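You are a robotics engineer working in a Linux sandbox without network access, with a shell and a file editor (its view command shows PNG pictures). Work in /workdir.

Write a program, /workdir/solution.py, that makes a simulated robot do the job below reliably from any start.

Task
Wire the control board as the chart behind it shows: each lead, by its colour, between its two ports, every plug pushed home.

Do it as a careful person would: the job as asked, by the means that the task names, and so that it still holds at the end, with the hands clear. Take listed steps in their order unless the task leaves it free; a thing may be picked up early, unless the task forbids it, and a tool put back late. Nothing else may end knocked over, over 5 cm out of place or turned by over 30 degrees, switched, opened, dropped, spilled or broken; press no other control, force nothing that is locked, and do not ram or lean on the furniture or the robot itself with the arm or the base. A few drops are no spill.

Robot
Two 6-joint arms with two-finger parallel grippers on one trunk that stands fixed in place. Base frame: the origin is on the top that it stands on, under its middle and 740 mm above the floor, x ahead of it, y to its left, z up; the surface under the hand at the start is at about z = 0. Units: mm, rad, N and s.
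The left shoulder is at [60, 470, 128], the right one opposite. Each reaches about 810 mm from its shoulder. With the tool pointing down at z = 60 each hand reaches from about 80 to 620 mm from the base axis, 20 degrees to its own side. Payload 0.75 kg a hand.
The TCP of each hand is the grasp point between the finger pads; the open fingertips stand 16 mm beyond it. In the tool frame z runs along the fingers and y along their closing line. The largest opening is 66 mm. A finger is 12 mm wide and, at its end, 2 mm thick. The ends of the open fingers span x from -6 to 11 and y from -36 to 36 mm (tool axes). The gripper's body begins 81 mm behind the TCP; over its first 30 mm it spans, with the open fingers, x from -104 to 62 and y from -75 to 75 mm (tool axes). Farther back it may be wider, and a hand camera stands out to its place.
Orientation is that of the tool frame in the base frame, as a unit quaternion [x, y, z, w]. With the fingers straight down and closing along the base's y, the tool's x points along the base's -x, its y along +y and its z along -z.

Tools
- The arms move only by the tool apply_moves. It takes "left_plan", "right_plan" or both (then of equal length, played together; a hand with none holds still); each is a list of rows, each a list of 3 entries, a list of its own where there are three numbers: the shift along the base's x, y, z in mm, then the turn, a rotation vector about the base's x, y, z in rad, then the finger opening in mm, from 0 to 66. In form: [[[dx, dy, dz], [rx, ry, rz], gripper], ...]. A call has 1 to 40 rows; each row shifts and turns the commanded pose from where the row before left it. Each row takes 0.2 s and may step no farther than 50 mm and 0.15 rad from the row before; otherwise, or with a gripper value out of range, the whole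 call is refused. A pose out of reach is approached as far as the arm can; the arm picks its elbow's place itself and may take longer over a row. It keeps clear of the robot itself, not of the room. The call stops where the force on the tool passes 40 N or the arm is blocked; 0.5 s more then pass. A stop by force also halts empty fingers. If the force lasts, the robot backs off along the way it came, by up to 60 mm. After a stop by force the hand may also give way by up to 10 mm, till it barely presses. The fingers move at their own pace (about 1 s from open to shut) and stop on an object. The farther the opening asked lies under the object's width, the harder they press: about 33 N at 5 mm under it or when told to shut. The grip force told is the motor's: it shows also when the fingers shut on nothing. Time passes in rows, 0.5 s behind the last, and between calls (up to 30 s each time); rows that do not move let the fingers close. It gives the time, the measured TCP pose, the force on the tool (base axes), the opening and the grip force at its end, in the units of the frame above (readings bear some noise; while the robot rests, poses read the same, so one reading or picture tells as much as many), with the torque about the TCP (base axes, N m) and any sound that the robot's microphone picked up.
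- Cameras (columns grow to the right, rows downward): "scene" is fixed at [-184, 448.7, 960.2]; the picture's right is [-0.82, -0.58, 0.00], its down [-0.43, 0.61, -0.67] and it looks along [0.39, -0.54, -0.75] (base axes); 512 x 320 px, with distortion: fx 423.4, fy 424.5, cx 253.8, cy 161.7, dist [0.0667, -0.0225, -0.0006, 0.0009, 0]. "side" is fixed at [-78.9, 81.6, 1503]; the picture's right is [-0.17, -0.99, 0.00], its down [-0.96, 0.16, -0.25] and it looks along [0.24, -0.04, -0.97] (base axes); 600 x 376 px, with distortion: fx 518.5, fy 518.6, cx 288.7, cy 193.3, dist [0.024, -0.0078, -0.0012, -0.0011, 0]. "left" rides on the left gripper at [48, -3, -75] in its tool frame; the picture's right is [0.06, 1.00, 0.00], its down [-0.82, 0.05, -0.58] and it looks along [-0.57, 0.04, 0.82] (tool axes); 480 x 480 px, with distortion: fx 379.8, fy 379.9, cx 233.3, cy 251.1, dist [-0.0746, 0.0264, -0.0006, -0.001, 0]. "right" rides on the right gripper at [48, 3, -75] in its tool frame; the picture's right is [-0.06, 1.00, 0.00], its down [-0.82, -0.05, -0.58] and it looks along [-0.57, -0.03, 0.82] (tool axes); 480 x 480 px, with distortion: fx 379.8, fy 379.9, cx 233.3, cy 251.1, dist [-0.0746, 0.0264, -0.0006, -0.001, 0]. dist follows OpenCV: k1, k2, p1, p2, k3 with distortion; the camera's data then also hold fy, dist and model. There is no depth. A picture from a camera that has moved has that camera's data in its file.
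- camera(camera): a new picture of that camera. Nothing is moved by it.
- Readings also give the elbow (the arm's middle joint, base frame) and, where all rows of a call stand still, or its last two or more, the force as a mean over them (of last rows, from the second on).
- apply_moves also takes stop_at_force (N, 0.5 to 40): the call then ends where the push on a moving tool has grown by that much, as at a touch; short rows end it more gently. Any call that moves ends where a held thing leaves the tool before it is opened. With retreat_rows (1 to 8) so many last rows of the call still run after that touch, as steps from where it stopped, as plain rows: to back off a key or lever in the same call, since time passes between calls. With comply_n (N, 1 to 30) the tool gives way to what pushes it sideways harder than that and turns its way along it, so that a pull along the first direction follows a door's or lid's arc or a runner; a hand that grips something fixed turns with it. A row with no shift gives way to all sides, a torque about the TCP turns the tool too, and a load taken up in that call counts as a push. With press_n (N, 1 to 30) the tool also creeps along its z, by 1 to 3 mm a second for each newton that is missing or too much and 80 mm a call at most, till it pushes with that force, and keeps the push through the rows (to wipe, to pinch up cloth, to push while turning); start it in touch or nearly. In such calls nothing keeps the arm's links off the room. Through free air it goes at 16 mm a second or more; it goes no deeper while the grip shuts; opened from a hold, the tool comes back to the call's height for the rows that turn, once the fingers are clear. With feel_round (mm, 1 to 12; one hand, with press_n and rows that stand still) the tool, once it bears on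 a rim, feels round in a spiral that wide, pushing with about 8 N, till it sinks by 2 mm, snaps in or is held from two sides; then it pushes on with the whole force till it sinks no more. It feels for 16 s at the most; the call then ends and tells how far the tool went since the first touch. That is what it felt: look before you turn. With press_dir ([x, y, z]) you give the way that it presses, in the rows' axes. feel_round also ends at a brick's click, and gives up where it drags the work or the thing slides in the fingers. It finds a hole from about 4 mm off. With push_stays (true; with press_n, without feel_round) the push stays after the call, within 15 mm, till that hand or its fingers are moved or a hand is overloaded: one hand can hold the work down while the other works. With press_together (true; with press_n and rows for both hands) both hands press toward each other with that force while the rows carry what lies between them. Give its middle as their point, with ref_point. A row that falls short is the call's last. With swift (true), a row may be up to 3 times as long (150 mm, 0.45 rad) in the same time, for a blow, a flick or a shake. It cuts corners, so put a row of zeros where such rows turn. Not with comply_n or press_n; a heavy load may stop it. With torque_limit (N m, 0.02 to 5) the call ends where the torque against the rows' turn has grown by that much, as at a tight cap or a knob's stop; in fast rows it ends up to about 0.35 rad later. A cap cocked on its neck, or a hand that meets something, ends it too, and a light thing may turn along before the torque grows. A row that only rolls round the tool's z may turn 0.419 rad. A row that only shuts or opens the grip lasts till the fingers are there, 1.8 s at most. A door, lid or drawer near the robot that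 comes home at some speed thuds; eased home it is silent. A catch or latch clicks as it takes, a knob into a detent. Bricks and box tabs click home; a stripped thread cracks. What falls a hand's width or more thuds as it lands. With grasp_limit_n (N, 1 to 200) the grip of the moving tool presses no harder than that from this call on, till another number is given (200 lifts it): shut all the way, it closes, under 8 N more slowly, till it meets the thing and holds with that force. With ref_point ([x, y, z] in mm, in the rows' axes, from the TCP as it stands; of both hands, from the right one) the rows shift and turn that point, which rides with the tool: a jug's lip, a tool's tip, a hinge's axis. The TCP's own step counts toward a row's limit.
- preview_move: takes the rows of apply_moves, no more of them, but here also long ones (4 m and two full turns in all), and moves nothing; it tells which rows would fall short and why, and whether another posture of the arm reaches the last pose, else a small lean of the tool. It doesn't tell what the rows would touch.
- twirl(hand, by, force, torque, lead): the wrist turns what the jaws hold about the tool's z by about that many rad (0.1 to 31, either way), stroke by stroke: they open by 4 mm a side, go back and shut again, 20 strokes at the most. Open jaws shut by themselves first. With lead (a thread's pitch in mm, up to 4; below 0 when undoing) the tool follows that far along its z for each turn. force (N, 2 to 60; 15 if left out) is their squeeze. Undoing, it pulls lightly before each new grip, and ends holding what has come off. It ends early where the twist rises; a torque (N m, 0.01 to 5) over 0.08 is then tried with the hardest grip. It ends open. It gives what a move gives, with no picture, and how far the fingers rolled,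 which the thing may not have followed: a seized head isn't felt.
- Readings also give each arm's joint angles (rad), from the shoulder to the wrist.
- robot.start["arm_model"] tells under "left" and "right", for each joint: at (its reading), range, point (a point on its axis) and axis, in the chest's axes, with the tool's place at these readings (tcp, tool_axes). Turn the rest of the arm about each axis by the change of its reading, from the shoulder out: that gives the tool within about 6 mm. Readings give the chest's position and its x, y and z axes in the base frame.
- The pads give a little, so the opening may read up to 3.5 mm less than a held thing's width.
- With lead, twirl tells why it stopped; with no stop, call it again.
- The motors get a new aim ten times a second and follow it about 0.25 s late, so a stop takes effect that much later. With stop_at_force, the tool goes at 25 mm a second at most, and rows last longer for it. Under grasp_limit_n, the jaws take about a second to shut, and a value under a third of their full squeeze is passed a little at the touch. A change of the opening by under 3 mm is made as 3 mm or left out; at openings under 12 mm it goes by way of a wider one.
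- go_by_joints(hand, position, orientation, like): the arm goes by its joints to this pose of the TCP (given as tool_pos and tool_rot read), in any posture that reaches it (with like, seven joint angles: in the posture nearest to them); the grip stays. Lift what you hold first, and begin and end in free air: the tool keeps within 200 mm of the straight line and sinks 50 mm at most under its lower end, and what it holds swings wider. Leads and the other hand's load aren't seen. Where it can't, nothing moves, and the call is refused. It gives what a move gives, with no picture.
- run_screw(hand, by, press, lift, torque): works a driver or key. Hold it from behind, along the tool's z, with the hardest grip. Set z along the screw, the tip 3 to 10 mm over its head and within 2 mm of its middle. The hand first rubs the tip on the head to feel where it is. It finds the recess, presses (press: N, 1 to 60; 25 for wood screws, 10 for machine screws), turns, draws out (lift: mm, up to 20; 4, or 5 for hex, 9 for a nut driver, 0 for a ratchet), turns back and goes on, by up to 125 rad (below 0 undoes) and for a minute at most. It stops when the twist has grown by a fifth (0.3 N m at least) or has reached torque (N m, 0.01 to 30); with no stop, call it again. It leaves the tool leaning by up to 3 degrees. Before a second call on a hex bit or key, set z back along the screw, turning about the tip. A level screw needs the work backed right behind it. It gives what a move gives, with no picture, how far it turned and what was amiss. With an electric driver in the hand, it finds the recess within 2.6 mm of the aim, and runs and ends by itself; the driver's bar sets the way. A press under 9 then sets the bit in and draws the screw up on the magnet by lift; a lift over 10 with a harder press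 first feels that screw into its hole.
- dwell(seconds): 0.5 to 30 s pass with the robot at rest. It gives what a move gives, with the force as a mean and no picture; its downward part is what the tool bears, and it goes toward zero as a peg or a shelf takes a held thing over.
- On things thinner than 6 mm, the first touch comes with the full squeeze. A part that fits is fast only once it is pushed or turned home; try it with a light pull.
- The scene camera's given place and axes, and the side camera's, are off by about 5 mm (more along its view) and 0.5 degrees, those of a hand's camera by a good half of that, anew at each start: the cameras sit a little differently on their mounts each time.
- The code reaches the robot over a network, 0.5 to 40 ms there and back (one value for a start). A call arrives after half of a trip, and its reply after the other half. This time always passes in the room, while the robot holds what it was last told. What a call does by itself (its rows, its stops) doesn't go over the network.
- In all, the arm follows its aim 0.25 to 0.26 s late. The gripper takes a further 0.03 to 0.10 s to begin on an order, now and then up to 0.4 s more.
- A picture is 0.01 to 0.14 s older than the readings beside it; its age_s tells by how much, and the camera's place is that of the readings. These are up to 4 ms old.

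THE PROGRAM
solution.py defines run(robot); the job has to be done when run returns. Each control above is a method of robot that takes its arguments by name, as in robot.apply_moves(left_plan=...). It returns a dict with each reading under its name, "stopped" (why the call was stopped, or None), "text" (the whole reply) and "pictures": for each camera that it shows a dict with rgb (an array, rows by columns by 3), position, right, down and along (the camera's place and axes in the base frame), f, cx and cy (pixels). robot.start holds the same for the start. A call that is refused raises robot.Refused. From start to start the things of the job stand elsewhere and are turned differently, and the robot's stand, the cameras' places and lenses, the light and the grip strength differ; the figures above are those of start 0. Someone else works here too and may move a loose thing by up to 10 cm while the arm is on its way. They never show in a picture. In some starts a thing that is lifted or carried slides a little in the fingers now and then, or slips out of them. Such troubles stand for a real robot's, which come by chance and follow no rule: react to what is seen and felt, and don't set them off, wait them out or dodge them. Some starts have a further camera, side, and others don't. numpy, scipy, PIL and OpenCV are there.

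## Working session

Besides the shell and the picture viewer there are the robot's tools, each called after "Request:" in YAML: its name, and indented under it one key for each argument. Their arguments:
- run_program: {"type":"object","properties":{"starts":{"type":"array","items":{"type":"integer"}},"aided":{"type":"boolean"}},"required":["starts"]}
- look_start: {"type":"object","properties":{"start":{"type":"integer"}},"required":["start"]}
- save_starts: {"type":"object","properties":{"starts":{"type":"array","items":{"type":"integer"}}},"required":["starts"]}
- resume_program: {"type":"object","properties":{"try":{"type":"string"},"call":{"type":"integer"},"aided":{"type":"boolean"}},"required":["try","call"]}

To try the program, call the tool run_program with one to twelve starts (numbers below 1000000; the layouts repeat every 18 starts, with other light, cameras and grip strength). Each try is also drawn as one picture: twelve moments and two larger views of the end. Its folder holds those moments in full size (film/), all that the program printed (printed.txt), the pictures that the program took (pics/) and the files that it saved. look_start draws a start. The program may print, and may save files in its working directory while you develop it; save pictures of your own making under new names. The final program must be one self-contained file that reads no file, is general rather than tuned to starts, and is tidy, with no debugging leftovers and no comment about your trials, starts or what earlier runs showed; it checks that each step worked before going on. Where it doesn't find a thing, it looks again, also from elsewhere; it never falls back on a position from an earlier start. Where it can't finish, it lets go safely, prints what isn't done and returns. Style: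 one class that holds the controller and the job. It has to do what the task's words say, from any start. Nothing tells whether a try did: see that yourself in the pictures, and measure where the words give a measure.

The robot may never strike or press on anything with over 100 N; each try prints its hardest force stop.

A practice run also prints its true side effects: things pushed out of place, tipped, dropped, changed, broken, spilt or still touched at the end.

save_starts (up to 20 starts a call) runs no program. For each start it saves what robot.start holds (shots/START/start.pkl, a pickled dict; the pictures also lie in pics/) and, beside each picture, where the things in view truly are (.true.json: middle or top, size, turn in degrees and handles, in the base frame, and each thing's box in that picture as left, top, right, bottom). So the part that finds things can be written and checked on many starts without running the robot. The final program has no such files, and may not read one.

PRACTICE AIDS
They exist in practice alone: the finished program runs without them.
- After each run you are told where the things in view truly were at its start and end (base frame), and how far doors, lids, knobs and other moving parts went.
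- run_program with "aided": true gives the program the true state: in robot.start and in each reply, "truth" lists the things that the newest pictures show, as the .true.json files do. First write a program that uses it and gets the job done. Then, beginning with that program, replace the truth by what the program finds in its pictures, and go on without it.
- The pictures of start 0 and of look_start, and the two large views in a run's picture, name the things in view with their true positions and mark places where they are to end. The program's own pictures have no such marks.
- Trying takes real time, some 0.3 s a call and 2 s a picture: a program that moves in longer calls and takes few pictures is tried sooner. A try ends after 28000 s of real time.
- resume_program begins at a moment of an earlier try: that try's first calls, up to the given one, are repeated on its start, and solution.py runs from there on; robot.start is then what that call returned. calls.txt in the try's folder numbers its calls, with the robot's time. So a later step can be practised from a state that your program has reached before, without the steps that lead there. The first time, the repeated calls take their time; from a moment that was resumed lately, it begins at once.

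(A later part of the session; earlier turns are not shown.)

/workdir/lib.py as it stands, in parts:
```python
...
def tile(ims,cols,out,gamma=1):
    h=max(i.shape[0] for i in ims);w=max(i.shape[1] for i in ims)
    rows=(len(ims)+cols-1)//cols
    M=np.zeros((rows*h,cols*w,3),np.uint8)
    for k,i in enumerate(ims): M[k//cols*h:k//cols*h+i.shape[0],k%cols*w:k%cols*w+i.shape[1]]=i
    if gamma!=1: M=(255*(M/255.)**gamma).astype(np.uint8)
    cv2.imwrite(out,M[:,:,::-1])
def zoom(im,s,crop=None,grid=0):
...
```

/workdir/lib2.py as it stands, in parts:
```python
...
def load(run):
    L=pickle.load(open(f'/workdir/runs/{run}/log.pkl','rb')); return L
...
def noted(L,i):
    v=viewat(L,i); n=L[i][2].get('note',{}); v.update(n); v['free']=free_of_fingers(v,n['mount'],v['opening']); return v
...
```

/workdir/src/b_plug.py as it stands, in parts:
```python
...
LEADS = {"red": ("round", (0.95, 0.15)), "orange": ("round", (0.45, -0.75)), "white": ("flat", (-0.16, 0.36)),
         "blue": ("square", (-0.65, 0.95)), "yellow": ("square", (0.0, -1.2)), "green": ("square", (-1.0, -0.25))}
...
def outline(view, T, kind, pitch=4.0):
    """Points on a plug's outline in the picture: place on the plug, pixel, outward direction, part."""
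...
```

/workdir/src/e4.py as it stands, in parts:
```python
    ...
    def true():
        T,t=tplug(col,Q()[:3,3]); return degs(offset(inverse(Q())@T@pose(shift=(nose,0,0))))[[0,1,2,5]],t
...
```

```bash
cd /workdir && cat src/c_ctrl.py src/d_look.py
```

```text
# ---------------------------------------------------------------------------- controller and job

class Wiring:
    """Drives the arms, keeps the calibration and the map of the bench, and does the job."""

    SLOT = {"left": slice(4, 16), "right": slice(16, 28)}

    def __init__(self, robot):
        self.robot = robot
        self.reply = robot.start
        chest = pose(np.array(self.reply["chest axes"], float).T, self.reply["chest position"])
        self.arm, self.q, self.aim, self.slack, self.mount, self.grip = {}, {}, {}, {}, {}, {}
        for hand in HANDS:
            model = self.reply["arm_model"][hand]
            real = np.linalg.norm(model["axis"], axis=1) > 0.5
            axes = np.array(model["axis"], float)[real] @ chest[:3, :3].T
            u, _, v = np.linalg.svd(np.array(model["tool_axes"], float).T)
            self.arm[hand] = {"axis": axes / np.linalg.norm(axes, axis=1)[:, None], "real": real,
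                              "point": apply(chest, np.array(model["point"])[real]),
                              "at": np.array(model["at"])[real], "range": np.array(model["range"])[real],
                              "tool": chest @ pose(u @ v, model["tcp"])}
            self.q[hand] = self.joints(hand)
            self.aim[hand] = self.q[hand].copy()
            self.slack[hand] = np.zeros(6)
            self.grip[hand] = OPEN
            self.mount[hand] = inverse(self.read_pose(hand)) @ camera_pose(self.reply["pictures"][hand])
        self.given_mount = dict(self.mount)
        # The board's place, height and yaw; for each arm its joints' errors and its hand's offset.
        self.state = np.zeros(28)
        arm_doubt = np.r_[np.array([0.8, 0.8, 0.8, 2, 2, 3.5]) * DEG, 4, 4, 4, 0.4 * DEG, 0.4 * DEG, 0.4 * DEG]
        self.doubt = np.diag(np.r_[40, 40, 0.4, 8 * DEG, arm_doubt, arm_doubt] ** 2)
        self.drift = {hand: np.eye(4) for hand in HANDS}
        self.located = False
        self.tone = np.zeros((len(MAP_X), len(MAP_Y), 3), np.float32)
        self.slant = np.full(self.tone.shape[:2], np.inf)

    # ------------------------------------------------------------------------ where the hands are

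    def read_pose(self, hand):
        return pose(Rotation.from_quat(self.reply[hand + "_tool_rot"]).as_matrix(), self.reply[hand + "_tool_pos"])

    def joints(self, hand):
        return np.array(self.reply[hand + "_joint angles"], float)[self.arm[hand]["real"]]

    def board(self, state=None):
        return flat(*(self.state if state is None else state)[:4])

    def modelled(self, hand, q, state=None):
        """The pose of the fingers at joint readings q, by the calibration."""
        errors = (self.state if state is None else state)[self.SLOT[hand]]
        return forward(self.arm[hand], q + errors[:6])[0] @ nudge(errors[6:])

    def hand_pose(self, hand):
        return self.modelled(hand, self.q[hand]) @ self.drift[hand]

    def joints_for(self, hand, target, near):
        """The joint readings at which the fingers are at target, or None."""
        errors = self.state[self.SLOT[hand]]
        q = solve(self.arm[hand], target @ inverse(nudge(errors[6:]) @ self.drift[hand]), near + errors[:6])
        return None if q is None else q - errors[:6]

    # ------------------------------------------------------------------------ moving

    def send(self, hand, aims, **options):
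        """Plays commanded joint angles, one row each."""
        for first in range(0, len(aims), 40):
            rows, before = [], forward(self.arm[hand], self.aim[hand])[0]
            for aim in aims[first:first + 40]:
                after = forward(self.arm[hand], aim)[0]
                step, before = gap(before, after), after
                rows.append([step[:3].tolist(), step[3:].tolist(), float(self.grip[hand])])
                self.aim[hand] = aim
            self.reply = self.robot.apply_moves(**{hand + "_plan": rows}, **options)
            self.q = {each: self.joints(each) for each in HANDS}
            if self.reply["stopped"] or "out of reach" in self.reply["text"]:
                self.aim[hand], self.slack[hand] = self.q[hand].copy(), np.zeros(6)
                return False
        return True

    def follow(self, hand, path, rest=0, **options):
        """Leads the joints through the readings in path, aiming ahead by what friction takes."""
        start = previous = self.q[hand]
        aim, slack, aims = self.aim[hand], self.slack[hand], []
        for q in path:
            step = q - previous
            leaning = np.where(np.abs(step) > 0.03 * DEG, np.sign(step) * STICTION, slack)
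            aim, slack, previous = aim + step + leaning - slack, leaning, q
            last = aims[-1] if aims else self.aim[hand]
            jump = gap(*(forward(self.arm[hand], each)[0] for each in (last, aim)))
            if np.linalg.norm(jump[:3]) > 48 or np.linalg.norm(jump[3:]) > 0.145:
                aims.append((last + aim) / 2)
            aims.append(aim)
        if not self.send(hand, aims + aims[-1:] * rest, **options):
            return False
        moved = (self.q[hand] - start) * np.sign(slack) > 0.15 * DEG
        self.slack[hand] = np.where(moved, slack, np.clip(slack + previous - self.q[hand], -STICTION, STICTION))
        return True

    def strain(self, hand, q):
        """Above 0 where a posture comes too near the trunk, a wall beside the bench or a joint's end."""
        arm, side = self.arm[hand], 1 if hand == "left" else -1
        elbow = apply(chain(arm, q)[2], arm["point"][2])
        room = max(side * arm["point"][0][1] + 20, side * self.state[1] + BOARD_END + ELBOW_ROOM if self.located else 0)
        return max(q[0] - 1.29, (side * elbow[1] - room) / 300, 0.4 - q[2], q[2] - 2.95, 0.45 - q[4], q[4] - 2.12,
                   abs(q[5]) - 2.95, -0.9 - q[0])

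    def route(self, hand, targets, start, q, pace=28.0):
        """Joint readings along straight lines from start through the targets, or None."""
        path, allowed = [], max(self.strain(hand, q), 0) + 0.02
        for target in targets:
            miss = gap(start, target)
            count = max(1, int(np.ceil(max(np.linalg.norm(miss[:3]) / pace, np.linalg.norm(miss[3:]) / 0.1))))
            for share in np.arange(1, count + 1) / count:
                between = pose(pose(miss[3:] * share)[:3, :3] @ start[:3, :3], start[:3, 3] + miss[:3] * share)
                q = self.joints_for(hand, between, q)
                if q is None or self.strain(hand, q) > allowed:
                    return None
                path.append(q)
            start = target
        return path

    def go(self, hand, *targets, pace=28.0, rest=0, **options):
        path = self.route(hand, targets, self.hand_pose(hand), self.q[hand], pace)
        return path is not None and self.follow(hand, path, rest, **options)

    def set_grip(self, hand, opening, rest=0, **options):
        self.grip[hand] = opening
        self.send(hand, [self.aim[hand]] * (1 + rest), **options)
        return self.reply[hand + "_gripper_width"]

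    # ------------------------------------------------------------------------ looking

    def snap(self, hand):
        view = dict(self.robot.camera(camera=hand)["pictures"][hand], hand=hand)
        smooth = cv2.GaussianBlur(view["rgb"].astype(np.float32), (0, 0), 0.7)
        view.update(root=np.sqrt(smooth), log=np.log(smooth + 12), q=self.q[hand].copy(),
                    tone=(np.log(smooth + 4) - find_wood(view["rgb"])).astype(np.float32),
                    opening=self.reply[hand + "_gripper_width"])
        view["free"] = free_of_fingers(view, self.mount[hand], view["opening"])
        view["eye"] = self.hand_pose(hand) @ self.mount[hand]
        return view

    def register(self, view, coarse=False, least=4):
        """Finds the board in a picture, and by it the hand's true pose; the calibration learns from that."""
        hand, q = view["hand"], view["q"]
        # The board's pose in the hand's frame, about a pivot at the fingers, and its doubt.
        expected = inverse(self.modelled(hand, q)) @ self.board()
        pivot = inverse(expected) @ pose(expected[:3, :3], (0, 0, 20))

        def seen_from(state):
            return inverse(self.modelled(hand, q, state)) @ self.board(state) @ pivot

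        base = seen_from(self.state)
        slope = np.zeros((6, len(self.state)))
        for k in np.r_[0:4, self.SLOT[hand]]:
            slope[:, k] = offset(inverse(base) @ seen_from(self.state + 1e-4 * np.eye(len(self.state))[k])) / 1e-4
        prior = slope @ self.doubt @ slope.T + spread(0.6, 0.8, 0.5, 0.25, 0.2, 0.25)
        T = inverse(self.mount[hand]) @ base

        def measure(T, each):
            T = T @ inverse(pivot)
            rows = find_edges(view, T, BOARD_EDGES, each, 1.5 + each / 3) if each >= 2 else find_marks(view, T, each)
            if len(rows):
                rows[:, :3] = apply(inverse(pivot), rows[:, :3])
            return rows

        z = np.zeros(6)
        if coarse:
            score, found = match_board(view, T @ inverse(pivot), 30)
            if score < 0.45:
                return 0
            z = fit(view, T, prior, measure, (14, 9, 6, 4), offset(inverse(T) @ found @ pivot))[0]
        z, left, residual = fit(view, T, prior, measure, (0.8, 0.4, 0.3), z)
        good = int(np.sum(np.abs(residual) < 2.5))
        if good < least or good < 0.7 * len(residual):
            return 0
        gain = self.doubt @ slope.T @ np.linalg.inv(prior)
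        self.state = self.state + gain @ z
        self.doubt = self.doubt - gain @ (prior - left) @ gain.T
        true = self.board() @ pivot @ inverse(base @ nudge(z))
        self.drift[hand] = inverse(self.modelled(hand, q)) @ true
        view["eye"] = true @ self.mount[hand]
        return good

    # ------------------------------------------------------------------------ travelling

    def reaches(self, hand, target):
        """Joint readings for a pose, if the arm can take it without strain."""
        shoulder, side = self.arm[hand]["point"][0], 1 if hand == "left" else -1
        wrist = apply(target, (0, 0, -200))
        waist = np.arctan2(wrist[1] - shoulder[1], wrist[0] - shoulder[0])
        if np.hypot(*wrist[:2]) < 170 or np.hypot(*apply(target, (-104, 0, -95))[:2]) < 85:
            return None
        q = self.joints_for(hand, target, np.array([-side * waist, 0.2, 1.5, 0.0, 1.3,
                                                    -side * wrap(waist - heading(target) + np.pi)]))
        return q if q is not None and self.strain(hand, q) < 0 else None

    def travel(self, hand, target, height=110.0, rest=1):
        """Goes to a pose by way of a safe height, after the other hand has made room."""
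        other = HANDS[hand == "left"]
        if abs(self.hand_pose(other)[1, 3] - target[1, 3]) < 330 and not self.parked(other):
            self.park(other)
        start = self.hand_pose(hand)
        rise, above = (raised(end, max(height - end[2, 3], 0)) for end in (start, target))
        middle = flat(*(self.arm[hand]["point"][0][:2] * [1, 0.55] + [270, 0]), max(height, 160), 0) @ downward()
        for stations in ([rise, above], [rise, pose(middle[:3, :3], (rise[:3, 3] + above[:3, 3]) / 2), above],
                         [rise, middle, above], [raised(start, 30), middle, raised(target, 30)]):
            path = self.route(hand, stations + [target], start, self.q[hand])
            if path is not None:
                return self.follow(hand, path, rest)
        return False

    def resting_pose(self, hand):
        return flat(*(self.arm[hand]["point"][0][:2] * [1, 0.85] + [270, 0]), 240, 0) @ downward()

    def parked(self, hand):
        return np.linalg.norm(gap(self.hand_pose(hand), self.resting_pose(hand))[:3]) < 60

    def park(self, hand):
        self.travel(hand, self.resting_pose(hand), rest=0)

    # ------------------------------------------------------------------------ finding the board

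    def viewpoint(self, hand, point, distance, yaw, lean, row=110):
        """The hand's pose from which a point shows in the middle of the given row of its picture."""
        sight = np.array([0, (row - 250) / 380, 1])
        ahead = apply(self.mount[hand], distance * sight / np.linalg.norm(sight))
        return flat(*point, yaw) @ downward(lean) @ pose(shift=-ahead)

    def nearer_hand(self, point):
        return min(HANDS, key=lambda hand: np.linalg.norm(self.arm[hand]["point"][0][:2] - point[:2]))

    def learn_mount(self, hand, views):
        mount = find_mount(views, self.given_mount[hand])
        if mount is not None:
            self.mount[hand] = mount
            for view in views:
                view["free"] = free_of_fingers(view, mount, view["opening"])
                view["eye"] = self.modelled(hand, view["q"]) @ mount
        return mount is not None

    def find_board(self):
        """Looks from one place after the other till the board's ports and labels are made out."""
        for x, y in ((330, -150), (330, 150), (230, -200), (230, 200), (430, -300), (430, 300)):
            hand, views = self.nearer_hand(np.array([x, y])), []
            for aside, yaw in ((-40, 12), (40, -12), (0, 0)):
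                if self.travel(hand, flat(x + aside / 2, y + aside, 230, yaw * DEG) @ downward(), rest=2):
                    views.append(self.snap(hand))
            if len(views) < 3 or not self.learn_mount(hand, views):
                continue
            for view in views[::-1]:
                for place in spot_board(view):
                    self.state[:4] = place
                    if self.register(view, coarse=True, least=12):
                        self.located = True
                        return hand
        return None

    def calibrate(self, hand):
        """Learns an arm's errors from pictures of the board taken in different postures."""
        side = 1 if hand == "left" else -1
        shoulder = apply(inverse(self.board()), self.arm[hand]["point"][0])[1]
        middle = side * np.clip(side * shoulder - 280, 60, 250)
        good = 0
        for stage in (((0, 270, 0, -5), (40, 230, 25, 10), (-40, 230, -25, 5)),
                      ((30, 170, -30, 15), (-30, 170, 30, 0), (0, 135, 0, 12), (0, 260, -15 * side, 25))):
            views = []
            for aside, distance, yaw, lean in stage:
                point = apply(self.board(), (0, middle + side * aside, PORT_Z))
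                target = self.viewpoint(hand, point, distance, self.state[3] + yaw * DEG, lean * DEG, 230)
                if self.reaches(hand, target) is not None and self.travel(hand, target, rest=2):
                    views.append(self.snap(hand))
            if not good and (not views or not self.learn_mount(hand, views)):
                return False
            good += sum(bool(self.register(view, coarse=True, least=8)) for view in views)
            if not good:
                return False
        return good >= 3

    # ------------------------------------------------------------------------ the map of the bench

    def chart_bench(self, view, steepest=0.8):
        """Enters a picture into the map wherever it is newer, or looks down more steeply."""
        pixels, shown, slant = overhead(view, MAP_X, MAP_Y, 6.0)
        better = shown & (slant < steepest) & (slant < self.slant)
        self.tone[better], self.slant[better] = sample(view["tone"], pixels)[better], slant[better]

    def forget(self):
        """Lets new pictures replace what the map holds."""
        self.slant[np.isfinite(self.slant)] = 9.0

    def overlook(self, point, distance=330.0):
        """Takes a picture of the bench round a point, with whichever hand gets there."""
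        first = self.nearer_hand(point)
        for lean, row in ((-18, 150), (-8, 150), (0, 190), (10, 220)):
            for hand in (first, HANDS[first == "left"]):
                for yaw in np.array([0, 45, 90, 135, -45, -90, 170]) * (-DEG if hand == "left" else DEG):
                    target = self.viewpoint(hand, (*point[:2], 0), distance, yaw, lean * DEG, row)
                    if self.reaches(hand, target) is not None:
                        self.grip[hand] = OPEN
                        if self.travel(hand, target, rest=2):
                            view = self.snap(hand)
                            self.chart_bench(view)
                            return view
        return None

    def lead_map(self, colour):
        """Where the map shows a lead's colour on the bench before the board."""
        board = inverse(self.board())
        before = board[0, 0] * MAP_X[:, None] + board[0, 1] * MAP_Y + board[0, 3] < -LIP - 2
        return (likeness(self.tone, colour) * before).astype(np.float32)
```

```bash
cd /workdir && cat src/x_dev.py src/e4.py lib2.py
```

```text
import pickle as _pickle, time as _time
np.set_printoptions(suppress=True, linewidth=220, precision=1)
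_out = open('out.txt', 'w', buffering=1)
class Tap:
    """development only: records every call"""
    def __init__(self, robot):
        self._r = robot; self.start = robot.start; self.Refused = robot.Refused; self.log = [('start', {}, self.slim(robot.start))]; self.truth = robot.start.get('truth'); Tap.me = self
    def slim(self, r):
        r = dict(r); r['pictures'] = {c: dict(p, rgb=cv2.imencode('.png', p['rgb'])[1]) for c, p in r.get('pictures', {}).items()}; return r
    def __getattr__(self, name):
        def call(**kw):
            r = getattr(self._r, name)(**kw); self.log.append((name, kw, self.slim(r)))
            if r.get('truth'): self.truth = r['truth']
            t = [l for l in r['text'].split('\n') if not l.startswith(('left_', 'right_', 'chest', 't:', 'left joints allow', 'right joints allow', 'stops so far', 'hardest', 'taken', 'picture'))]
            if t and name != 'camera': say('      !!', t)
            return r
        return call
    def save(self): _pickle.dump(self.log, open('log.pkl', 'wb'))
def say(*a): print(f'[{len(Tap.me.log)-1}]', *a, file=_out)
def degs(z): return np.r_[z[:3], np.degrees(z[3:])]
def note(**kw): Tap.me.log[-1][2].setdefault('note', {}).update(kw)
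def tplug(name, near):
    c = [t for t in Tap.me.truth or [] if t['name'] == name + ' plug']
    if not c: return np.eye(4), 0
    t = min(c, key=lambda t: np.hypot(*(np.array(t['centre'][:2]) - near[:2])))
    return flat(*t['centre'], (t['yaw'] + 90) * DEG) @ pose(shift=(t['size'][2] / 2 - SHAPES[LEADS[name][0]]['nose'][0], 0, 0)), t['tilt']
_snap = Wiring.snap
def _snap2(self, h):
    v = _snap(self, h); note(eye=v['eye'], mount=self.mount[h], board=self.board(), state=self.state.copy(), aim=self.aim[h].copy()); return v
Wiring.snap = _snap2
LEAN=15*DEG
def settle(w,h,T,n=3,tol=.8,**kw):
    for k in range(n):
        w.go(h,T,**kw); e=degs(gap(T,w.hand_pose(h)))
        if np.linalg.norm(e[:3])<tol: break
    return e
def pick(w,h,col,P):
    kind=LEADS[col][0]; G=grip_on(kind,LEAN); w.grip[h]=40
    T=w.viewpoint(h,body_middle(P),140,heading(P),LEAN,105)
    if not w.travel(h,T,rest=2): say('no travel'); return None
    v=w.snap(h); w.forget(); w.chart_bench(v,1.2)
    c=[(np.linalg.norm(body_middle(X)-body_middle(P)),X) for s,X in spot_plugs(w.lead_map(col),kind)]
    if not c or min(d for d,_ in c)>40: say('lost'); return None
    P=min(c,key=lambda e:e[0])[1]
    X,q=fit_plug(v,inverse(v['eye'])@P,col,spread(4,3,1.5,2,2,8),(14,8,4,2.5)); note(plug=X,col=col,stage='hover'); say('hover',q.round(2),degs(offset(inverse(P)@v['eye']@X))); P=v['eye']@X
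    if q<.5: return None
    w.grip[h]=SHAPES[kind]['body'][1]+12
    for up in (16,0):
        L=flat(*P[:2,3],SHAPES[kind]['body'][2]/2,heading(P))
        e=settle(w,h,raised(L@G,up),n=3 if up==0 else 1,pace=10,rest=1)
        v=w.snap(h); X,q=fit_plug(v,inverse(v['eye'])@P,col,spread(3,3,2,2,2,3),(10,5,2.5)); note(plug=X,col=col,stage=f'up{up}'); P=v['eye']@X
        say('up',up,e,q.round(2),degs(offset(inverse(L)@P)),w.reply[h+'_force'])
    before=inverse(w.hand_pose(h))@P
    wd=w.set_grip(h,0); w.go(h,raised(w.hand_pose(h),40),rest=1)
    v=w.snap(h); Z=offset(G@before); Z[[1,3,5]]=0; H=inverse(G)@nudge(Z)
    X,q=fit_plug(v,inverse(w.mount[h])@H,col,spread(2,.4,2,1,2,1),(10,5,2.5)); note(plug=X,col=col,stage='held'); H=w.mount[h]@X
    say('held',wd,w.reply[h+'_gripper_width'],q.round(2),degs(Z),degs(offset(G@H)))
    return H if q>.4 else None
def insert(w,h,col,H,port):
    kind=LEADS[col][0]; nose=SHAPES[kind]['nose'][0]
    Q=lambda: w.board()@pose(shift=(0,PORTS[port][0],PORT_Z)); at=lambda d: Q()@pose(shift=(-nose-d,0,0))@inverse(H)
    tip=lambda: degs(offset(inverse(Q())@w.hand_pose(h)@H@pose(shift=(nose,0,0))))
    def true():
        T,t=tplug(col,Q()[:3,3]); return degs(offset(inverse(Q())@T@pose(shift=(nose,0,0))))[[0,1,2,5]],t
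    if not w.travel(h,raised(at(45),6),height=65): say('no way'); return False
    v=w.snap(h); n=w.register(v); X,q=fit_plug(v,inverse(w.mount[h])@H,col,spread(2,.3,1,1,2,1),(10,5,2.5)); note(plug=X,col=col,stage='carried')
    say('carried',n,q.round(2),degs(offset(inverse(H)@w.mount[h]@X))); H=w.mount[h]@X
    for d in (12,3):
        settle(w,h,at(d),n=2,pace=8,rest=1); v=w.snap(h); n=w.register(v); X,q=fit_plug(v,inverse(w.mount[h])@H,col,spread(2,.3,1,1,2,1),(5,2.5)); note(plug=X,col=col,stage=f'd{d}',eye2=v['eye'])
        say('at',d,n,tip(),q.round(2),degs(offset(inverse(H)@w.mount[h]@X)),true(),w.reply[h+'_force'])
    settle(w,h,at(1.5),n=3,pace=8); say('start',tip(),w.reply[h+'_force'])
    w.reply=w.robot.apply_moves(**{h+'_plan':[[[0,0,0],[0,0,0],0]]*3},press_n=22,press_dir=list(Q()[:3,0]),feel_round=3); w.q={k:w.joints(k) for k in HANDS}; w.aim[h]=w.q[h].copy(); w.slack[h]*=0
    say('felt',tip(),w.reply[h+'_force'],w.reply[h+'_gripper_width'])
    v=w.snap(h); n=w.register(v); X,q=fit_plug(v,inverse(w.mount[h])@H,col,spread(3,.3,2,1,5,1),(10,5,2.5)); note(plug=X,col=col,stage='felt',eye2=v['eye'])
    say('seen',n,tip(),q.round(2),degs(offset(inverse(H)@w.mount[h]@X)),true())
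    w.set_grip(h,26); say('opened',tip(),w.reply[h+'_force']); w.go(h,raised(pose(shift=(-10,0,0))@w.hand_pose(h),40),rest=1); v=w.snap(h); note(col=col,stage='end',port=port)
    say('END',col,port,true())
def job(tap):
    w=Wiring(tap)
    for h in HANDS: w.park(h)
    first=w.find_board(); say('found',first,w.state[:4])
    for h in (first,HANDS[first=='left']):
        say('calib',h,w.calibrate(h),np.degrees(w.state[w.SLOT[h]][:6]),degs(w.state[w.SLOT[h]][6:]),degs(offset(inverse(w.given_mount[h])@w.mount[h])))
    for col,ports in (('white',(3,5)),('orange',(6,8)),('green',(10,11)),('red',(0,1))):
        kind=LEADS[col][0]; sg=1 if col in ('white','red') else -1; done=[]
        for port in ports:
            w.forget()
            for y in (50,200,330)[::sg]: w.overlook(apply(w.board(),(-100,sg*y,0)))
            c=[X for s,X in spot_plugs(w.lead_map(col),kind) if s>1 and all(np.linalg.norm(body_middle(X)-apply(w.board(),(-14,PORTS[p][0],6)))>25 for p in done)][:2-len(done)]
            if not c: say('none',col); continue
            P=max(c,key=lambda X:X[1,3]); G=grip_on(kind,LEAN); Q=w.board()@pose(shift=(0,PORTS[port][0],PORT_Z))
            hs=[h for h in HANDS if all(w.reaches(h,T) is not None for T in (P@G,raised(P@G,60),Q@G,Q@pose(shift=(-55,0,45))@G))]
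            if not hs: say('unreachable',col,port); break
            h=max(hs,key=lambda h:w.reaches(h,Q@G)[2]); say('PLUG',col,port,h,P[:2,3],w.reaches(h,Q@G))
            H=pick(w,h,col,P)
            if H is None: w.set_grip(h,40); continue
            insert(w,h,col,H,port); done.append(port)
    for h in HANDS: w.park(h)
def run(robot):
    tap=Tap(robot)
    try: job(tap)
    finally: tap.save()
import pickle,cv2,numpy as np,sys
from lib import tile,zoom
np.set_printoptions(suppress=True,linewidth=220,precision=2)
G={}
exec(''.join(open('/workdir/src/'+f).read() for f in ('a_geom.py','b_plug.py','c_ctrl.py','d_look.py')),G); globals().update(G)
def degs(z): return np.r_[z[:3], np.degrees(z[3:])]
def load(run):
    L=pickle.load(open(f'/workdir/runs/{run}/log.pkl','rb')); return L
def dec(p): return dict(p,rgb=cv2.imdecode(p['rgb'],1))
def viewat(L,i):
    name,kw,r=L[i]; h=kw['camera']; v=dec(r['pictures'][h]); v['hand']=h
    j=i
    while h+'_gripper_width' not in L[j][2]: j-=1
    v['rd']=L[j][2]; v['opening']=v['rd'][h+'_gripper_width']; v['truth']=r.get('truth')
    g=cv2.GaussianBlur(v['rgb'].astype(np.float32),(0,0),.7); v['root']=np.sqrt(g); v['log']=np.log(g+12); v['tone']=(np.log(g+4)-find_wood(v['rgb'])).astype(np.float32)
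    return v
def mount0(st,h): return inverse(pose(Rotation.from_quat(st[h+'_tool_rot']).as_matrix(),st[h+'_tool_pos']))@camera_pose(st['pictures'][h])
def overlay(v,T,col,s=4,found=None,half=90):
    o=outline(v,T,LEADS[col][0],2.0); c=np.clip(o[:,3:5].mean(0).astype(int),half,480-half); x0,y0=c-half
    im=zoom(v['rgb'],s,(x0,y0,x0+2*half,y0+2*half))
    for p in o[:,3:5]: cv2.circle(im,tuple(np.int32((p-[x0,y0]+.5)*s)),1,(0,255,255),-1)
    if found is not None:
        for p in found[:,3:5]: cv2.circle(im,tuple(np.int32((p-[x0,y0]+.5)*s)),2,(255,0,255),1)
    return im
def mapimg(m,x0=-340,x1=60,y0=-470,y1=430):
    B=flat(*m['state'][:4]); xs=np.arange(x1,x0,-1.); ys=np.arange(y1,y0,-1.)
    P=apply(B,np.stack([*np.meshgrid(xs,ys,indexing='ij'),np.zeros((len(xs),len(ys)))],-1))
    px=np.stack([P[...,1]-MAP_Y[0],P[...,0]-MAP_X[0]],-1)
    im=np.clip(np.exp(m['tone'].astype(np.float32))*np.array(WOOD),0,255); im[~np.isfinite(m['slant'])]=0
    return sample(im,px).astype(np.uint8)
def noted(L,i):
    v=viewat(L,i); n=L[i][2].get('note',{}); v.update(n); v['free']=free_of_fingers(v,n['mount'],v['opening']); return v
def show(run,idx,out='v/a.png',cols=4,s=2,half=110,rois=True):
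    L=load(run); ims=[]
    for i in idx:
        v=noted(L,i)
        if 'plug' in v and rois: im=overlay(v,v['plug'],v['col'],s,find_outline(v,v['plug'],v['col'],2),half)
        else: im=cv2.resize(v['rgb'],(2*half*s,)*2,interpolation=cv2.INTER_AREA)
        cv2.putText(im,f"{i} {v.get('stage','')}",(3,14),0,.5,(255,255,0)); ims.append(im)
    tile(ims,cols,out)
```

View /workdir/start0/pics/000_side.png

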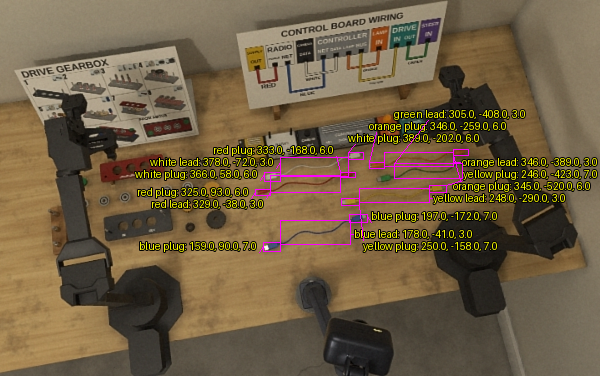

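```bash
cd /workdir && cat runs/008_start2/out.txt | cut -c1-230 | head -150; ls runs/008_start2; cat lib.py
```

```text
[8] found right [416.9 -31.2   0.    0. ]
[22] calib right True [ 0.1 -0.   0.   2.2 -1.4  0.5] [-2.4  0.4  2.9 -0.2 -0.   0. ] [-2.2 -0.7 -3.6 -0.1 -0.1 -0. ]
[36] calib left True [ 0.7  0.1  0.2 -2.8 -1.9  0.9] [-2.3 -0.   3.7 -0.2 -0.2 -0. ] [ 0.2 -6.2 -2.5 -0.1  0.2 -0.1]
[43] PLUG white 3 left [346.  339.5] [ 0.9  0.6  1.4 -0.2  1.   1. ]
[45] hover 0.7 [ 2.3  0.9 -0.3 -3.  -0.6  3.1]
[47] up 16 [-0.1 -0.4  0.4  0.2  0.2  0.4] 0.7 [ 0.  -0.8 -2.7 -3.6 -2.4 -0.5] [1.3, -1.4, 2.1]
[51] up 0 [ 1.   1.  -0.2  0.3  0.  -0.7] 0.71 [ 0.6 -0.4 -3.9 -3.9 -2.7  0.4] [-2.6, 2.0, 0.3]
[54] held 14.8 14.8 0.62 [-0.4  0.  -3.8  0.  -2.5  0. ] [-2.2 -0.1 -2.6 -0.4 -3.4  0.1]
[56] carried 7 0.65 [-2.9  0.   1.2 -0.2 -0.9  0.3]
[59] at 12 0 [-11.8   1.9  -2.6   0.7   0.2  -0.1] 0.82 [-1.3  0.  -0.1  0.3 -0.3 -0. ] (array([-15.9,  -1.2,  -1.1,   0.3]), 85) [-4.6, 3.4, 0.4]
[62] at 3 0 [-0.2  1.4  1.2  0.2 -0.5  0.3] 0.78 [-1.7  0.   0.7  0.4 -3.9 -0. ] (array([-3.9, -2.7,  3.9,  1.3]), 86) [0.2, -2.2, 4.4]
[65] start [-0.4 -1.4 -0.1 -0.2 -0.5  0.2] [0.7, -1.4, -4.3]
[66]       !! ['the left tool went since the first touch: [12.6, -0.6, 12.4]', 'stopped in row 3 (left hand): it sank and bears again, or is held from two sides; the commanded pose is now the measured one']
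[66] felt [12.2 -7.3 19.1 -1.3  0.9  0. ] [-0.3, 0.3, -0.3] 14.8
[67] seen 7 [11.4 -8.3 19.4 -1.3  0.8  0. ] 0.52 [-3.4 -0.   5.4  0.1  8.9  0. ] (array([  3.4, -10.8,  24.9,   0.2]), 39)
[68] opened [11.6 -8.2 19.5 -1.3  0.7  0. ] [-3.6, 2.2, 0.1]
[70] END white 3 (array([-16.6,  19.9, -14.1,  33.2]), 90)
[76] PLUG white 5 right [ 369.1 -135.7] [ 1.   0.8  1.  -0.3  1.2  1.1]
[78] hover 0.66 [ 2.   0.9 -1.4 -0.3 -1.5  1.2]
[80] up 16 [-3.7 -2.9 -3.7 -0.8  0.6 -0.2] 0.76 [ 0.1  0.2 -2.4 -1.3 -2.7  0.1] [-0.1, 2.1, 2.3]
[84] up 0 [ 0.4  0.6  5.   0.6 -0.1 -0.3] 0.68 [ 1.2  2.5 -3.3 -1.9 -4.   0.2] [-0.9, 0.4, 18.8]
[87] held 15.0 15.0 0.55 [ 1.6  0.  -8.2  0.  -4.4  0. ] [-3.2 -0.  -4.6 -0.  -3.9  0.5]
[90] carried 7 0.57 [-1.1  0.1 -0.5  0.8  0.6 -0.3]
[93] at 12 5 [-13.3   1.4  -0.8  -0.1   0.5   0.3] 0.64 [-0.4 -0.   1.6 -0.1 -0.7  0.1] (array([-16.5,  -0.7,   3.9,   0.1]), 87) [-4.4, -7.3, 0.3]
[96] at 3 0 [-3.1 -0.3  0.2  0.1  0.  -0.2] 0.6 [-0.3 -0.   0.4 -0.1  0.8  0. ] (array([-6.5, -1.7,  4.9,  0.1]), 87) [-2.7, -3.2, -0.1]
[99] start [-2.3  0.4 -2.6 -0.1  0.4  0.1] [-0.4, -0.8, 2.6]
[100]       !! ['the right tool went since the first touch: [11.6, 4.3, 8.2]', 'stopped in row 3 (right hand): it sank and bears again, or is held from two sides; the commanded pose is now the measured one']
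[100] felt [10.4  7.5  1.1 -0.1  3.2  0.4] [1.4, 3.1, 0.5] 14.6
[101] seen 0 [10.4  7.5  1.1 -0.1  3.2  0.4] 0.61 [-3.9  0.1  5.4 -0.6  9.2 -0.1] (array([2.5, 5.3, 8.9, 0.1]), 45)
[102] opened [10.6  7.7  1.1 -0.   3.2  0.5] [3.5, 4.2, 1.0]
[104] END white 5 (array([-24.9, -52.8, -14.1, -39.9]), 90)
[110] PLUG orange 6 right [ 347.6 -131. ] [ 1.   0.6  1.3 -0.3  1.1  1. ]
[112] hover 0.95 [ 3.2  1.3 -2.9  0.2 -1.5  4.8]
[114] up 16 [ 0.6 -1.7  0.  -0.4  0.  -0.5] 0.92 [ 1.2  0.  -4.7 -0.2 -3.9 -0.2] [-4.0, -3.8, 1.3]
[118] up 0 [-0.3 -0.4 -0.8 -0.1  0.1 -0.1] 0.88 [ 0.6  0.  -4.5 -0.9 -5.7 -0.1] [4.3, 3.5, -2.7]
[121] held 11.2 11.2 0.8 [ 1.   0.  -3.8  0.  -5.8  0. ] [-0.3 -0.1 -1.4  0.  -7.  -0.3]
[123] carried 5 0.92 [-0.1 -0.   0.3 -0.  -0.3  0. ]
[126] at 12 5 [-11.8  -0.6  -1.6  -0.4   0.1  -0.1] 0.92 [ 0.   0.   0.1  0.  -0.7  0. ] (array([-16. ,  -1.2,   3.9,   1.1]), 82) [-0.6, -1.1, -4.2]
[129] at 3 0 [-1.1 -1.1  0.6 -0.1 -0.4 -0. ] 0.96 [-0.2  0.1  0.3 -0.  -0.3  0.2] (array([-6. , -2.2,  4.9,  1.1]), 83) [-5.1, -6.7, -0.5]
[132] start [-3.5  0.2 -4.4 -0.1  0.6 -0.1] [4.9, 7.2, -0.5]
[133]       !! ['the right tool went since the first touch: [5.1, -0.5, -2.2]', 'stopped in row 3 (right hand): it sank and bears again, or is held from two sides; the commanded pose is now the measured one']
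[133] felt [ 6.8  0.2 -0.1  0.1  2.7  1.1] [-1.8, -2.4, -1.5] 11.4
[134] seen 0 [ 6.8  0.2 -0.1  0.1  2.7  1.1] 0.89 [-1.2  0.   2.5  0.  -5.2 -0.4] (array([ 2. , -1.2,  5.9,  1.1]), 84)
[135] opened [ 6.8  0.2 -0.1  0.1  2.7  1.1] [-1.5, -1.4, -0.6]
[137] END orange 6 (array([ 1. , -1.2,  2.9,  1.1]), 93)
[143] PLUG orange 8 right [ 315. -281.] [ 0.8  0.4  1.7 -0.3  0.9  1. ]
[146] hover 0.96 [-0.9  1.1 -2.5 -0.   0.1  4.5]
[148] up 16 [-0.9  0.2  0.7  0.3 -0.2 -0.3] 0.94 [ 0.  -0.2 -3.7 -0.   1.  -0.1] [-3.2, -2.6, 1.4]
[152] up 0 [ 1.5  1.5  0.4 -0.  -0.3  0.2] 0.73 [-0.2  0.  -4.8 -0.6 -1.  -0.4] [-2.4, -3.4, 1.5]
[155] held 11.1 11.1 0.59 [ 1.2  0.  -5.2  0.  -0.9  0. ] [ 2.2 -0.  -5.8 -0.  -1.7 -0. ]
[157] carried 7 1.0 [ 0.4 -0.1  1.6  0.1 -1.9 -0.2]
[160] at 12 7 [-11.1  -2.2   0.3  -0.5   0.1  -0.3] 0.86 [-0.5 -0.   0.7  0.  -1.8 -0.1] (array([-15.8,  -3.4,   5.9,   0.1]), 86) [-3.4, -4.7, 0.4]
[163] at 3 7 [-3.6  0.6  1.3  0.   0.1 -0.1] 0.5 [-0.5  0.1 -0.4  0.  -0.4 -0. ] (array([-7.8, -0.3,  6.9,  0.1]), 86) [-1.4, -1.0, -3.2]
[165] start [-1.2 -0.6 -0.5  0.  -0.  -0.3] [-3.5, -4.2, 0.5]
[166]       !! ['the right tool went since the first touch: [5.7, -0.1, -2.7]', 'stopped in row 3 (right hand): it sank and bears again, or is held from two sides; the commanded pose is now the measured one']
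[166] felt [ 5.9  0.3 -4.9 -0.5  2.2 -0.2] [1.2, 0.9, 2.7] 11.4
[167] seen 5 [ 6.6  0.2 -5.  -0.5  2.1 -0.1] 0.52 [-0.9 -0.1  3.5  0.  -6.8 -0.5] (array([ 1.2, -1.3,  1.9,  0.1]), 96)
[168] opened [ 7.2  0.7 -4.4 -0.4  2.1 -0.1] [-0.2, -0.9, -0.3]
[170] END orange 8 (array([ 1.2, -1.3,  2.9,  0.1]), 94)
[176] PLUG green 10 right [ 313. -407.] [ 0.6  0.2  2.  -0.3  0.8  0.8]
[179] hover 1.0 [-0.7  0.7 -2.5  3.1 -1.1  2.9]
[181] up 16 [ 0.3  0.5  1.7  0.2 -0.4  0.6] 1.0 [ 0.  -0.5 -3.2  0.7 -2.  -0.3] [-3.1, -1.4, 1.4]
[185] up 0 [-1.  -1.  -0.1 -0.2 -0.2  0.7] 1.0 [ 0.2  0.2 -3.2  0.8 -2.5 -0.1] [4.4, 2.7, -2.4]
[188] held 14.8 14.8 1.05 [-0.8  0.  -3.1  0.  -2.3  0. ] [-0.7 -0.1 -3.3  0.  -2.1 -0.2]
[190] carried 7 0.97 [ 0.2 -0.  -0.2 -0.2  0.1 -0.2]
[193] at 12 5 [-11.   -0.1   0.8  -0.3   0.2  -0.2] 0.92 [ 0.3 -0.1  0.  -0.1 -2.1 -0.2] (array([-412.8,  261.6,  -20.2,    0.1]), 0) [-0.3, -0.4, -4.6]
[196] at 3 4 [-3.4  0.9 -0.   0.3 -0.1  0.2] 0.95 [ 0.5  0.  -0.4 -0.3 -1.3 -0. ] (array([-412.7,  261.8,  -20.2,    0.1]), 0) [-4.2, -2.7, 1.0]
[199] start [-1.2 -0.2 -0.5 -0.2  0.1  0.2] [4.4, 3.4, -2.3]
[200]       !! ['the right tool went since the first touch: [10.9, 0.5, -0.1]', 'heard: snap', 'stopped in row 3 (right hand): it sank and bears again, or is held from two sides; the commanded pose is now the measured one']
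[200] felt [11.1  0.5  0.3 -0.2  1.   0.6] [-0.8, -0.7, 3.4] 14.8
[201] seen 0 [11.1  0.5  0.3 -0.2  1.   0.6] 0.67 [-0.6 -0.1  0.4  0.5 -0.4 -0.4] (array([-412.7,  261.8,  -20.2,    0.1]), 0)
[202] opened [11.1  0.5  0.3 -0.2  1.   0.8] [-0.3, -0.3, 0.4]
[204] END green 10 (array([-412.7,  261.8,  -20.2,    0.1]), 0)
[210] none green
[217] PLUG red 0 left [311.  256.2] [ 0.6  0.2  1.9 -0.2  0.8  0.8]
[219] hover 0.98 [-1.1 -0.3 -3.9  0.2 -1.4  0.8]
[221] up 16 [-1.3  1.5  0.2 -0.  -0.1  0.2] 0.88 [ 4.3 -0.4 -7.7  0.4 -1.9 -0.2] [1.0, 0.6, 1.9]
[223] up 0 [ 0.3  0.6  0.3 -0.   0.2  0. ] 0.84 [ 0.2 -0.1 -7.5  1.1 -1.9 -0.7] [0.7, -0.9, 3.1]
[226] held 11.2 11.2 0.67 [-0.4  0.  -7.8  0.  -1.9  0. ] [-1.2  0.1 -7.  -0.  -1.6 -0. ]
[228] carried 7 0.81 [-0.9 -0.   0.9  0.  -1.3  0.1]
[231] at 12 5 [-10.7   0.2   0.4   0.4   0.   -0.6] 0.84 [ 0.1  0.1 -0.   0.  -0.8  0. ] (array([-18. ,   0.3,   6.8,   0.1]), 86) [-5.2, 3.3, 0.3]
[234] at 3 0 [-1.8  0.3  0.9  0.2 -0.3 -0.2] 0.79 [-0.8  0.1 -1.3  0.  -0.1  0.1] (array([-9. ,  0.4,  6.8,  0.1]), 87) [-4.3, 2.4, 0.1]
[235] start [-1.8  0.5 -0.1 -0.3  0.4  0.5] [-6.2, 3.4, -0.6]
[236]       !! ['the left tool went since the first touch: [6.7, 0.0, -1.3]', 'heard: snap', 'stopped in row 3 (left hand): it sank and bears again, or is held from two sides; the commanded pose is now the measured one']
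[236] felt [11.6 -0.6 -2.6  0.6  2.8 -0.1] [-1.8, 2.7, 0.8] 11.2
[237] seen 0 [11.6 -0.6 -2.6  0.6  2.8 -0.1] 0.62 [-1.9 -0.1 -0.2 -0.  -0.  -0.1] (array([ 5. , -0.6,  4.8,  0.1]), 86)
[238] opened [11.7 -0.5 -2.6  0.6  2.8 -0.2] [-2.7, 1.1, 0.0]
[240] END red 0 (array([ 5. , -0.6,  4.8,  0.1]), 87)
[241]       !! ['left hand out of reach, approached as far as the arm can: row 12 (row 12: the arm is stretched; short by 4.0 mm and 0.017 rad)']
[247] PLUG red 1 left [246.1  47.8] [ 0.7  0.3  1.8 -0.2  0.9  0.9]
[249] hover 0.98 [-2.1  0.1 -1.9  0.1  0.6  0. ]
[251] up 16 [-0.9  1.1 -1.2  0.4 -0.   0. ] 0.83 [ 0.9 -0.3 -4.6  0.7 -0.6 -0.5] [0.9, -1.4, 2.2]
[255] up 0 [-1.  -0.  -1.3  0.   0.2  0.3] 0.79 [-0.2 -0.6 -5.2  1.1  0.4 -0.2] [-0.2, 0.1, -3.1]
[258] held 11.4 11.4 0.85 [-0.6  0.  -3.9  0.   0.4  0. ] [-2.2 -0.  -3.4  0.1 -0.7 -0.2]
[260] carried 5 0.96 [-0.3  0.   0.1  0.1 -0.8 -0.1]
[263] at 12 5 [-10.5   1.1   0.4   0.2  -0.   -0. ] 0.93 [ 0.4  0.   0.2  0.  -2.6 -0.1] (array([-16. ,  -0. ,   5.8,  -0.9]), 89) [-1.5, 0.4, -3.4]
[266] at 3 0 [-1.6 -0.3  0.7 -0.2 -0.1  0.1] 0.93 [ 0.1 -0.  -0.   0.  -0.3 -0.3] (array([-7. , -0.6,  5.8,  0.1]), 89) [-4.9, 4.5, 0.0]
[267] start [-1.6 -0.3  0.7 -0.2 -0.1  0.1] [-4.5, 3.2, 0.5]
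[268]       !! ['the left tool went since the first touch: [8.6, 0.0, -0.8]', 'heard: snap', 'stopped in row 3 (left hand): it sank and bears again, or is held from two sides; the commanded pose is now the measured one']
[268] felt [10.7  0.1 -2.6  0.9  2.5 -0.4] [0.7, -0.4, 2.8] 11.4
[269] seen 0 [10.7  0.1 -2.6  0.9  2.5 -0.4] 0.62 [-2.3 -0.1  1.6 -0.  -5.4 -0.1] (array([ 6. , -0.6,  3.8,  0.1]), 90)
[270] opened [10.7  0.1 -2.6  0.9  2.5 -0.4] [0.7, 0.6, -1.2]
[272] END red 1 (array([ 6. , -0.6,  3.8,  0.1]), 90)
calls.txt
film
film.png
log.pkl
out.txt
pics
printed.txt
solution.py
import pickle,cv2,numpy as np,glob,json
from scipy.spatial.transform import Rotation as Rot
def pics(run):
    out=[]
    for e in pickle.load(open(f'runs/{run}/log.pkl','rb')):
        if e[0]=='pic':
            p=dict(e[2]['pictures'][e[1]]); p['hand']=e[1]; p['rd']=e[3]; p['truth']=e[2].get('truth'); out.append(p)
    return out
def start(run): return pickle.load(open(f'runs/{run}/log.pkl','rb'))[0][1]
def camRT(p):
    R=np.array([p['right'],p['down'],p['along']],float).T
    u,_,v=np.linalg.svd(R)
    return u@v,np.array(p['position'],float)
def proj(p,X,R=None,t=None):
    if R is None: R,t=camRT(p)
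    Y=(np.asarray(X,float)-t)@R
    x=Y[...,0]/Y[...,2]; y=Y[...,1]/Y[...,2]; k1,k2,p1,p2,k3=p['dist']; r2=x*x+y*y
    s=1+k1*r2+k2*r2*r2
    return np.stack([p['f']*(x*s+2*p1*x*y+p2*(r2+2*x*x))+p['cx'],p['fy']*(y*s+p1*(r2+2*y*y)+2*p2*x*y)+p['cy']],-1)
def rays(p,uv,R=None):
    if R is None: R=camRT(p)[0]
    K=np.array([[p['f'],0,p['cx']],[0,p['fy'],p['cy']],[0,0,1]])
    n=cv2.undistortPoints(np.asarray(uv,float).reshape(-1,1,2),K,np.array(p['dist'],float)).reshape(-1,2)
    return np.c_[n,np.ones(len(n))]@R.T
def onplane(p,uv,ax,val,R=None,t=None):
    if R is None: R,t=camRT(p)
    d=rays(p,uv,R); return t+d*((val-t[ax])/d[:,ax])[:,None]
def tile(ims,cols,out,gamma=1):
    h=max(i.shape[0] for i in ims);w=max(i.shape[1] for i in ims)
    rows=(len(ims)+cols-1)//cols
    M=np.zeros((rows*h,cols*w,3),np.uint8)
    for k,i in enumerate(ims): M[k//cols*h:k//cols*h+i.shape[0],k%cols*w:k%cols*w+i.shape[1]]=i
    if gamma!=1: M=(255*(M/255.)**gamma).astype(np.uint8)
    cv2.imwrite(out,M[:,:,::-1])
def zoom(im,s,crop=None,grid=0):
    x0=y0=0
    if crop: x0,y0=crop[:2]; im=im[crop[1]:crop[3],crop[0]:crop[2]]
    im=cv2.resize(im,None,fx=s,fy=s,interpolation=cv2.INTER_CUBIC)
    if grid:
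        for x in range(0,640,grid):
            X=int((x-x0+.5)*s); cv2.line(im,(X,0),(X,6),(255,255,0)); cv2.putText(im,str(x),(X+2,16),0,.35,(255,255,0))
            Y=int((x-y0+.5)*s); cv2.line(im,(0,Y),(6,Y),(255,255,0)); cv2.putText(im,str(x),(8,Y+4),0,.35,(255,255,0))
    return im
```

```bash
cd /workdir && python3 - <<'E'
import json,glob
for s in (0,2,7):
    f=glob.glob(f'shots/{s}/pics/*scene*.true.json')[0]
    d=json.load(open(f))
    d=d if isinstance(d,list) else d.get('things',d)
    for t in d:
        if 'plug' in t['name'] or 'board' in t['name'] or s==0 and 'lead' not in t['name']: print(s,{k:v for k,v in t.items() if k!='box'})
E
```

```text
0 {'name': 'red plug', 'centre': [325.0, 93.0, 6.0], 'size': [13.0, 13.0, 48.0], 'yaw': 2.0, 'tilt': 90, 'foot_top_z': [0.0, 13.0]}
0 {'name': 'red plug', 'centre': [333.0, -168.0, 6.0], 'size': [13.0, 13.0, 48.0], 'yaw': -178.0, 'tilt': 90, 'foot_top_z': [0.0, 13.0]}
0 {'name': 'blue plug', 'centre': [159.0, 90.0, 7.0], 'size': [16.0, 13.0, 51.0], 'yaw': 8.0, 'tilt': 90, 'foot_top_z': [0.0, 13.0]}
0 {'name': 'blue plug', 'centre': [197.0, -172.0, 7.0], 'size': [16.0, 13.0, 51.0], 'yaw': -172.0, 'tilt': 90, 'foot_top_z': [0.0, 13.0]}
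0 {'name': 'white plug', 'centre': [366.0, 58.0, 6.0], 'size': [16.0, 12.0, 47.0], 'yaw': 5.0, 'tilt': 90, 'foot_top_z': [0.0, 12.0]}
0 {'name': 'white plug', 'centre': [389.0, -202.0, 6.0], 'size': [16.0, 12.0, 47.0], 'yaw': -175.0, 'tilt': 90, 'foot_top_z': [0.0, 12.0]}
0 {'name': 'orange plug', 'centre': [346.0, -259.0, 6.0], 'size': [13.0, 13.0, 48.0], 'yaw': 0.0, 'tilt': 90, 'foot_top_z': [0.0, 13.0]}
0 {'name': 'orange plug', 'centre': [345.0, -520.0, 6.0], 'size': [13.0, 13.0, 48.0], 'yaw': 180.0, 'tilt': 90, 'foot_top_z': [0.0, 13.0]}
0 {'name': 'yellow plug', 'centre': [250.0, -158.0, 7.0], 'size': [16.0, 13.0, 51.0], 'yaw': -1.0, 'tilt': 90, 'foot_top_z': [0.0, 13.0]}
0 {'name': 'yellow plug', 'centre': [246.0, -423.0, 7.0], 'size': [16.0, 13.0, 51.0], 'yaw': 179.0, 'tilt': 90, 'foot_top_z': [0.0, 13.0]}
2 {'name': 'red plug', 'centre': [303.0, 264.0, 6.0], 'size': [13.0, 13.0, 48.0], 'yaw': -1.0, 'tilt': 90, 'foot_top_z': [0.0, 13.0]}
2 {'name': 'red plug', 'centre': [301.0, 3.0, 6.0], 'size': [13.0, 13.0, 48.0], 'yaw': 179.0, 'tilt': 90, 'foot_top_z': [0.0, 13.0]}
2 {'name': 'blue plug', 'centre': [181.0, 241.0, 7.0], 'size': [16.0, 13.0, 51.0], 'yaw': 1.0, 'tilt': 90, 'foot_top_z': [0.0, 13.0]}
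2 {'name': 'blue plug', 'centre': [186.0, -24.0, 7.0], 'size': [16.0, 13.0, 51.0], 'yaw': -179.0, 'tilt': 90, 'foot_top_z': [0.0, 13.0]}
2 {'name': 'white plug', 'centre': [343.0, 321.0, 6.0], 'size': [16.0, 12.0, 47.0], 'yaw': 3.0, 'tilt': 90, 'foot_top_z': [0.0, 12.0]}
2 {'name': 'white plug', 'centre': [357.0, 60.0, 6.0], 'size': [16.0, 12.0, 47.0], 'yaw': -177.0, 'tilt': 90, 'foot_top_z': [0.0, 12.0]}
2 {'name': 'orange plug', 'centre': [347.0, -146.0, 6.0], 'size': [13.0, 13.0, 48.0], 'yaw': 5.0, 'tilt': 90, 'foot_top_z': [0.0, 13.0]}
2 {'name': 'orange plug', 'centre': [368.0, -407.0, 6.0], 'size': [13.0, 13.0, 48.0], 'yaw': -175.0, 'tilt': 90, 'foot_top_z': [0.0, 13.0]}
2 {'name': 'yellow plug', 'centre': [131.0, -73.0, 7.0], 'size': [16.0, 13.0, 51.0], 'yaw': 22.0, 'tilt': 90, 'foot_top_z': [0.0, 13.0]}
2 {'name': 'yellow plug', 'centre': [229.0, -319.0, 7.0], 'size': [16.0, 13.0, 51.0], 'yaw': -158.0, 'tilt': 90, 'foot_top_z': [0.0, 13.0]}
7 {'name': 'red plug', 'centre': [230.0, 307.0, 6.0], 'size': [13.0, 13.0, 48.0], 'yaw': -2.0, 'tilt': 90, 'foot_top_z': [0.0, 13.0]}
7 {'name': 'red plug', 'centre': [223.0, 46.0, 6.0], 'size': [13.0, 13.0, 48.0], 'yaw': 178.0, 'tilt': 90, 'foot_top_z': [0.0, 13.0]}
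7 {'name': 'blue plug', 'centre': [165.0, 166.0, 7.0], 'size': [16.0, 13.0, 51.0], 'yaw': -5.0, 'tilt': 90, 'foot_top_z': [0.0, 13.0]}
7 {'name': 'blue plug', 'centre': [142.0, -98.0, 7.0], 'size': [16.0, 13.0, 51.0], 'yaw': 175.0, 'tilt': 90, 'foot_top_z': [0.0, 13.0]}
7 {'name': 'white plug', 'centre': [301.0, 262.0, 6.0], 'size': [16.0, 12.0, 47.0], 'yaw': -5.0, 'tilt': 90, 'foot_top_z': [0.0, 12.0]}
7 {'name': 'white plug', 'centre': [278.0, 2.0, 6.0], 'size': [16.0, 12.0, 47.0], 'yaw': 175.0, 'tilt': 90, 'foot_top_z': [0.0, 12.0]}
7 {'name': 'orange plug', 'centre': [305.0, -144.0, 6.0], 'size': [13.0, 13.0, 48.0], 'yaw': 5.0, 'tilt': 90, 'foot_top_z': [0.0, 13.0]}
7 {'name': 'orange plug', 'centre': [328.0, -404.0, 6.0], 'size': [13.0, 13.0, 48.0], 'yaw': -175.0, 'tilt': 90, 'foot_top_z': [0.0, 13.0]}
7 {'name': 'yellow plug', 'centre': [172.0, -10.0, 7.0], 'size': [16.0, 13.0, 51.0], 'yaw': 0.0, 'tilt': 90, 'foot_top_z': [0.0, 13.0]}
7 {'name': 'yellow plug', 'centre': [173.0, -275.0, 7.0], 'size': [16.0, 13.0, 51.0], 'yaw': -180.0, 'tilt': 90, 'foot_top_z': [0.0, 13.0]}
```

```bash
cd /workdir && python3 - <<'E'
from lib2 import *
L=load('008_start2')
ims=[]
for i in (47,54,114,121,181,188):
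    v=noted(L,i); o=outline(v,v['plug'],LEADS[v['col']][0],2.0); c=o[:,3:5].mean(0).astype(int); half=85
    x0,y0=np.clip(c-half,0,480-2*half)
    ims.append(zoom(v['rgb'],3,(x0,y0,x0+2*half,y0+2*half)))
tile(ims,3,'v/a.png')
E
```

```text
(no output)
```

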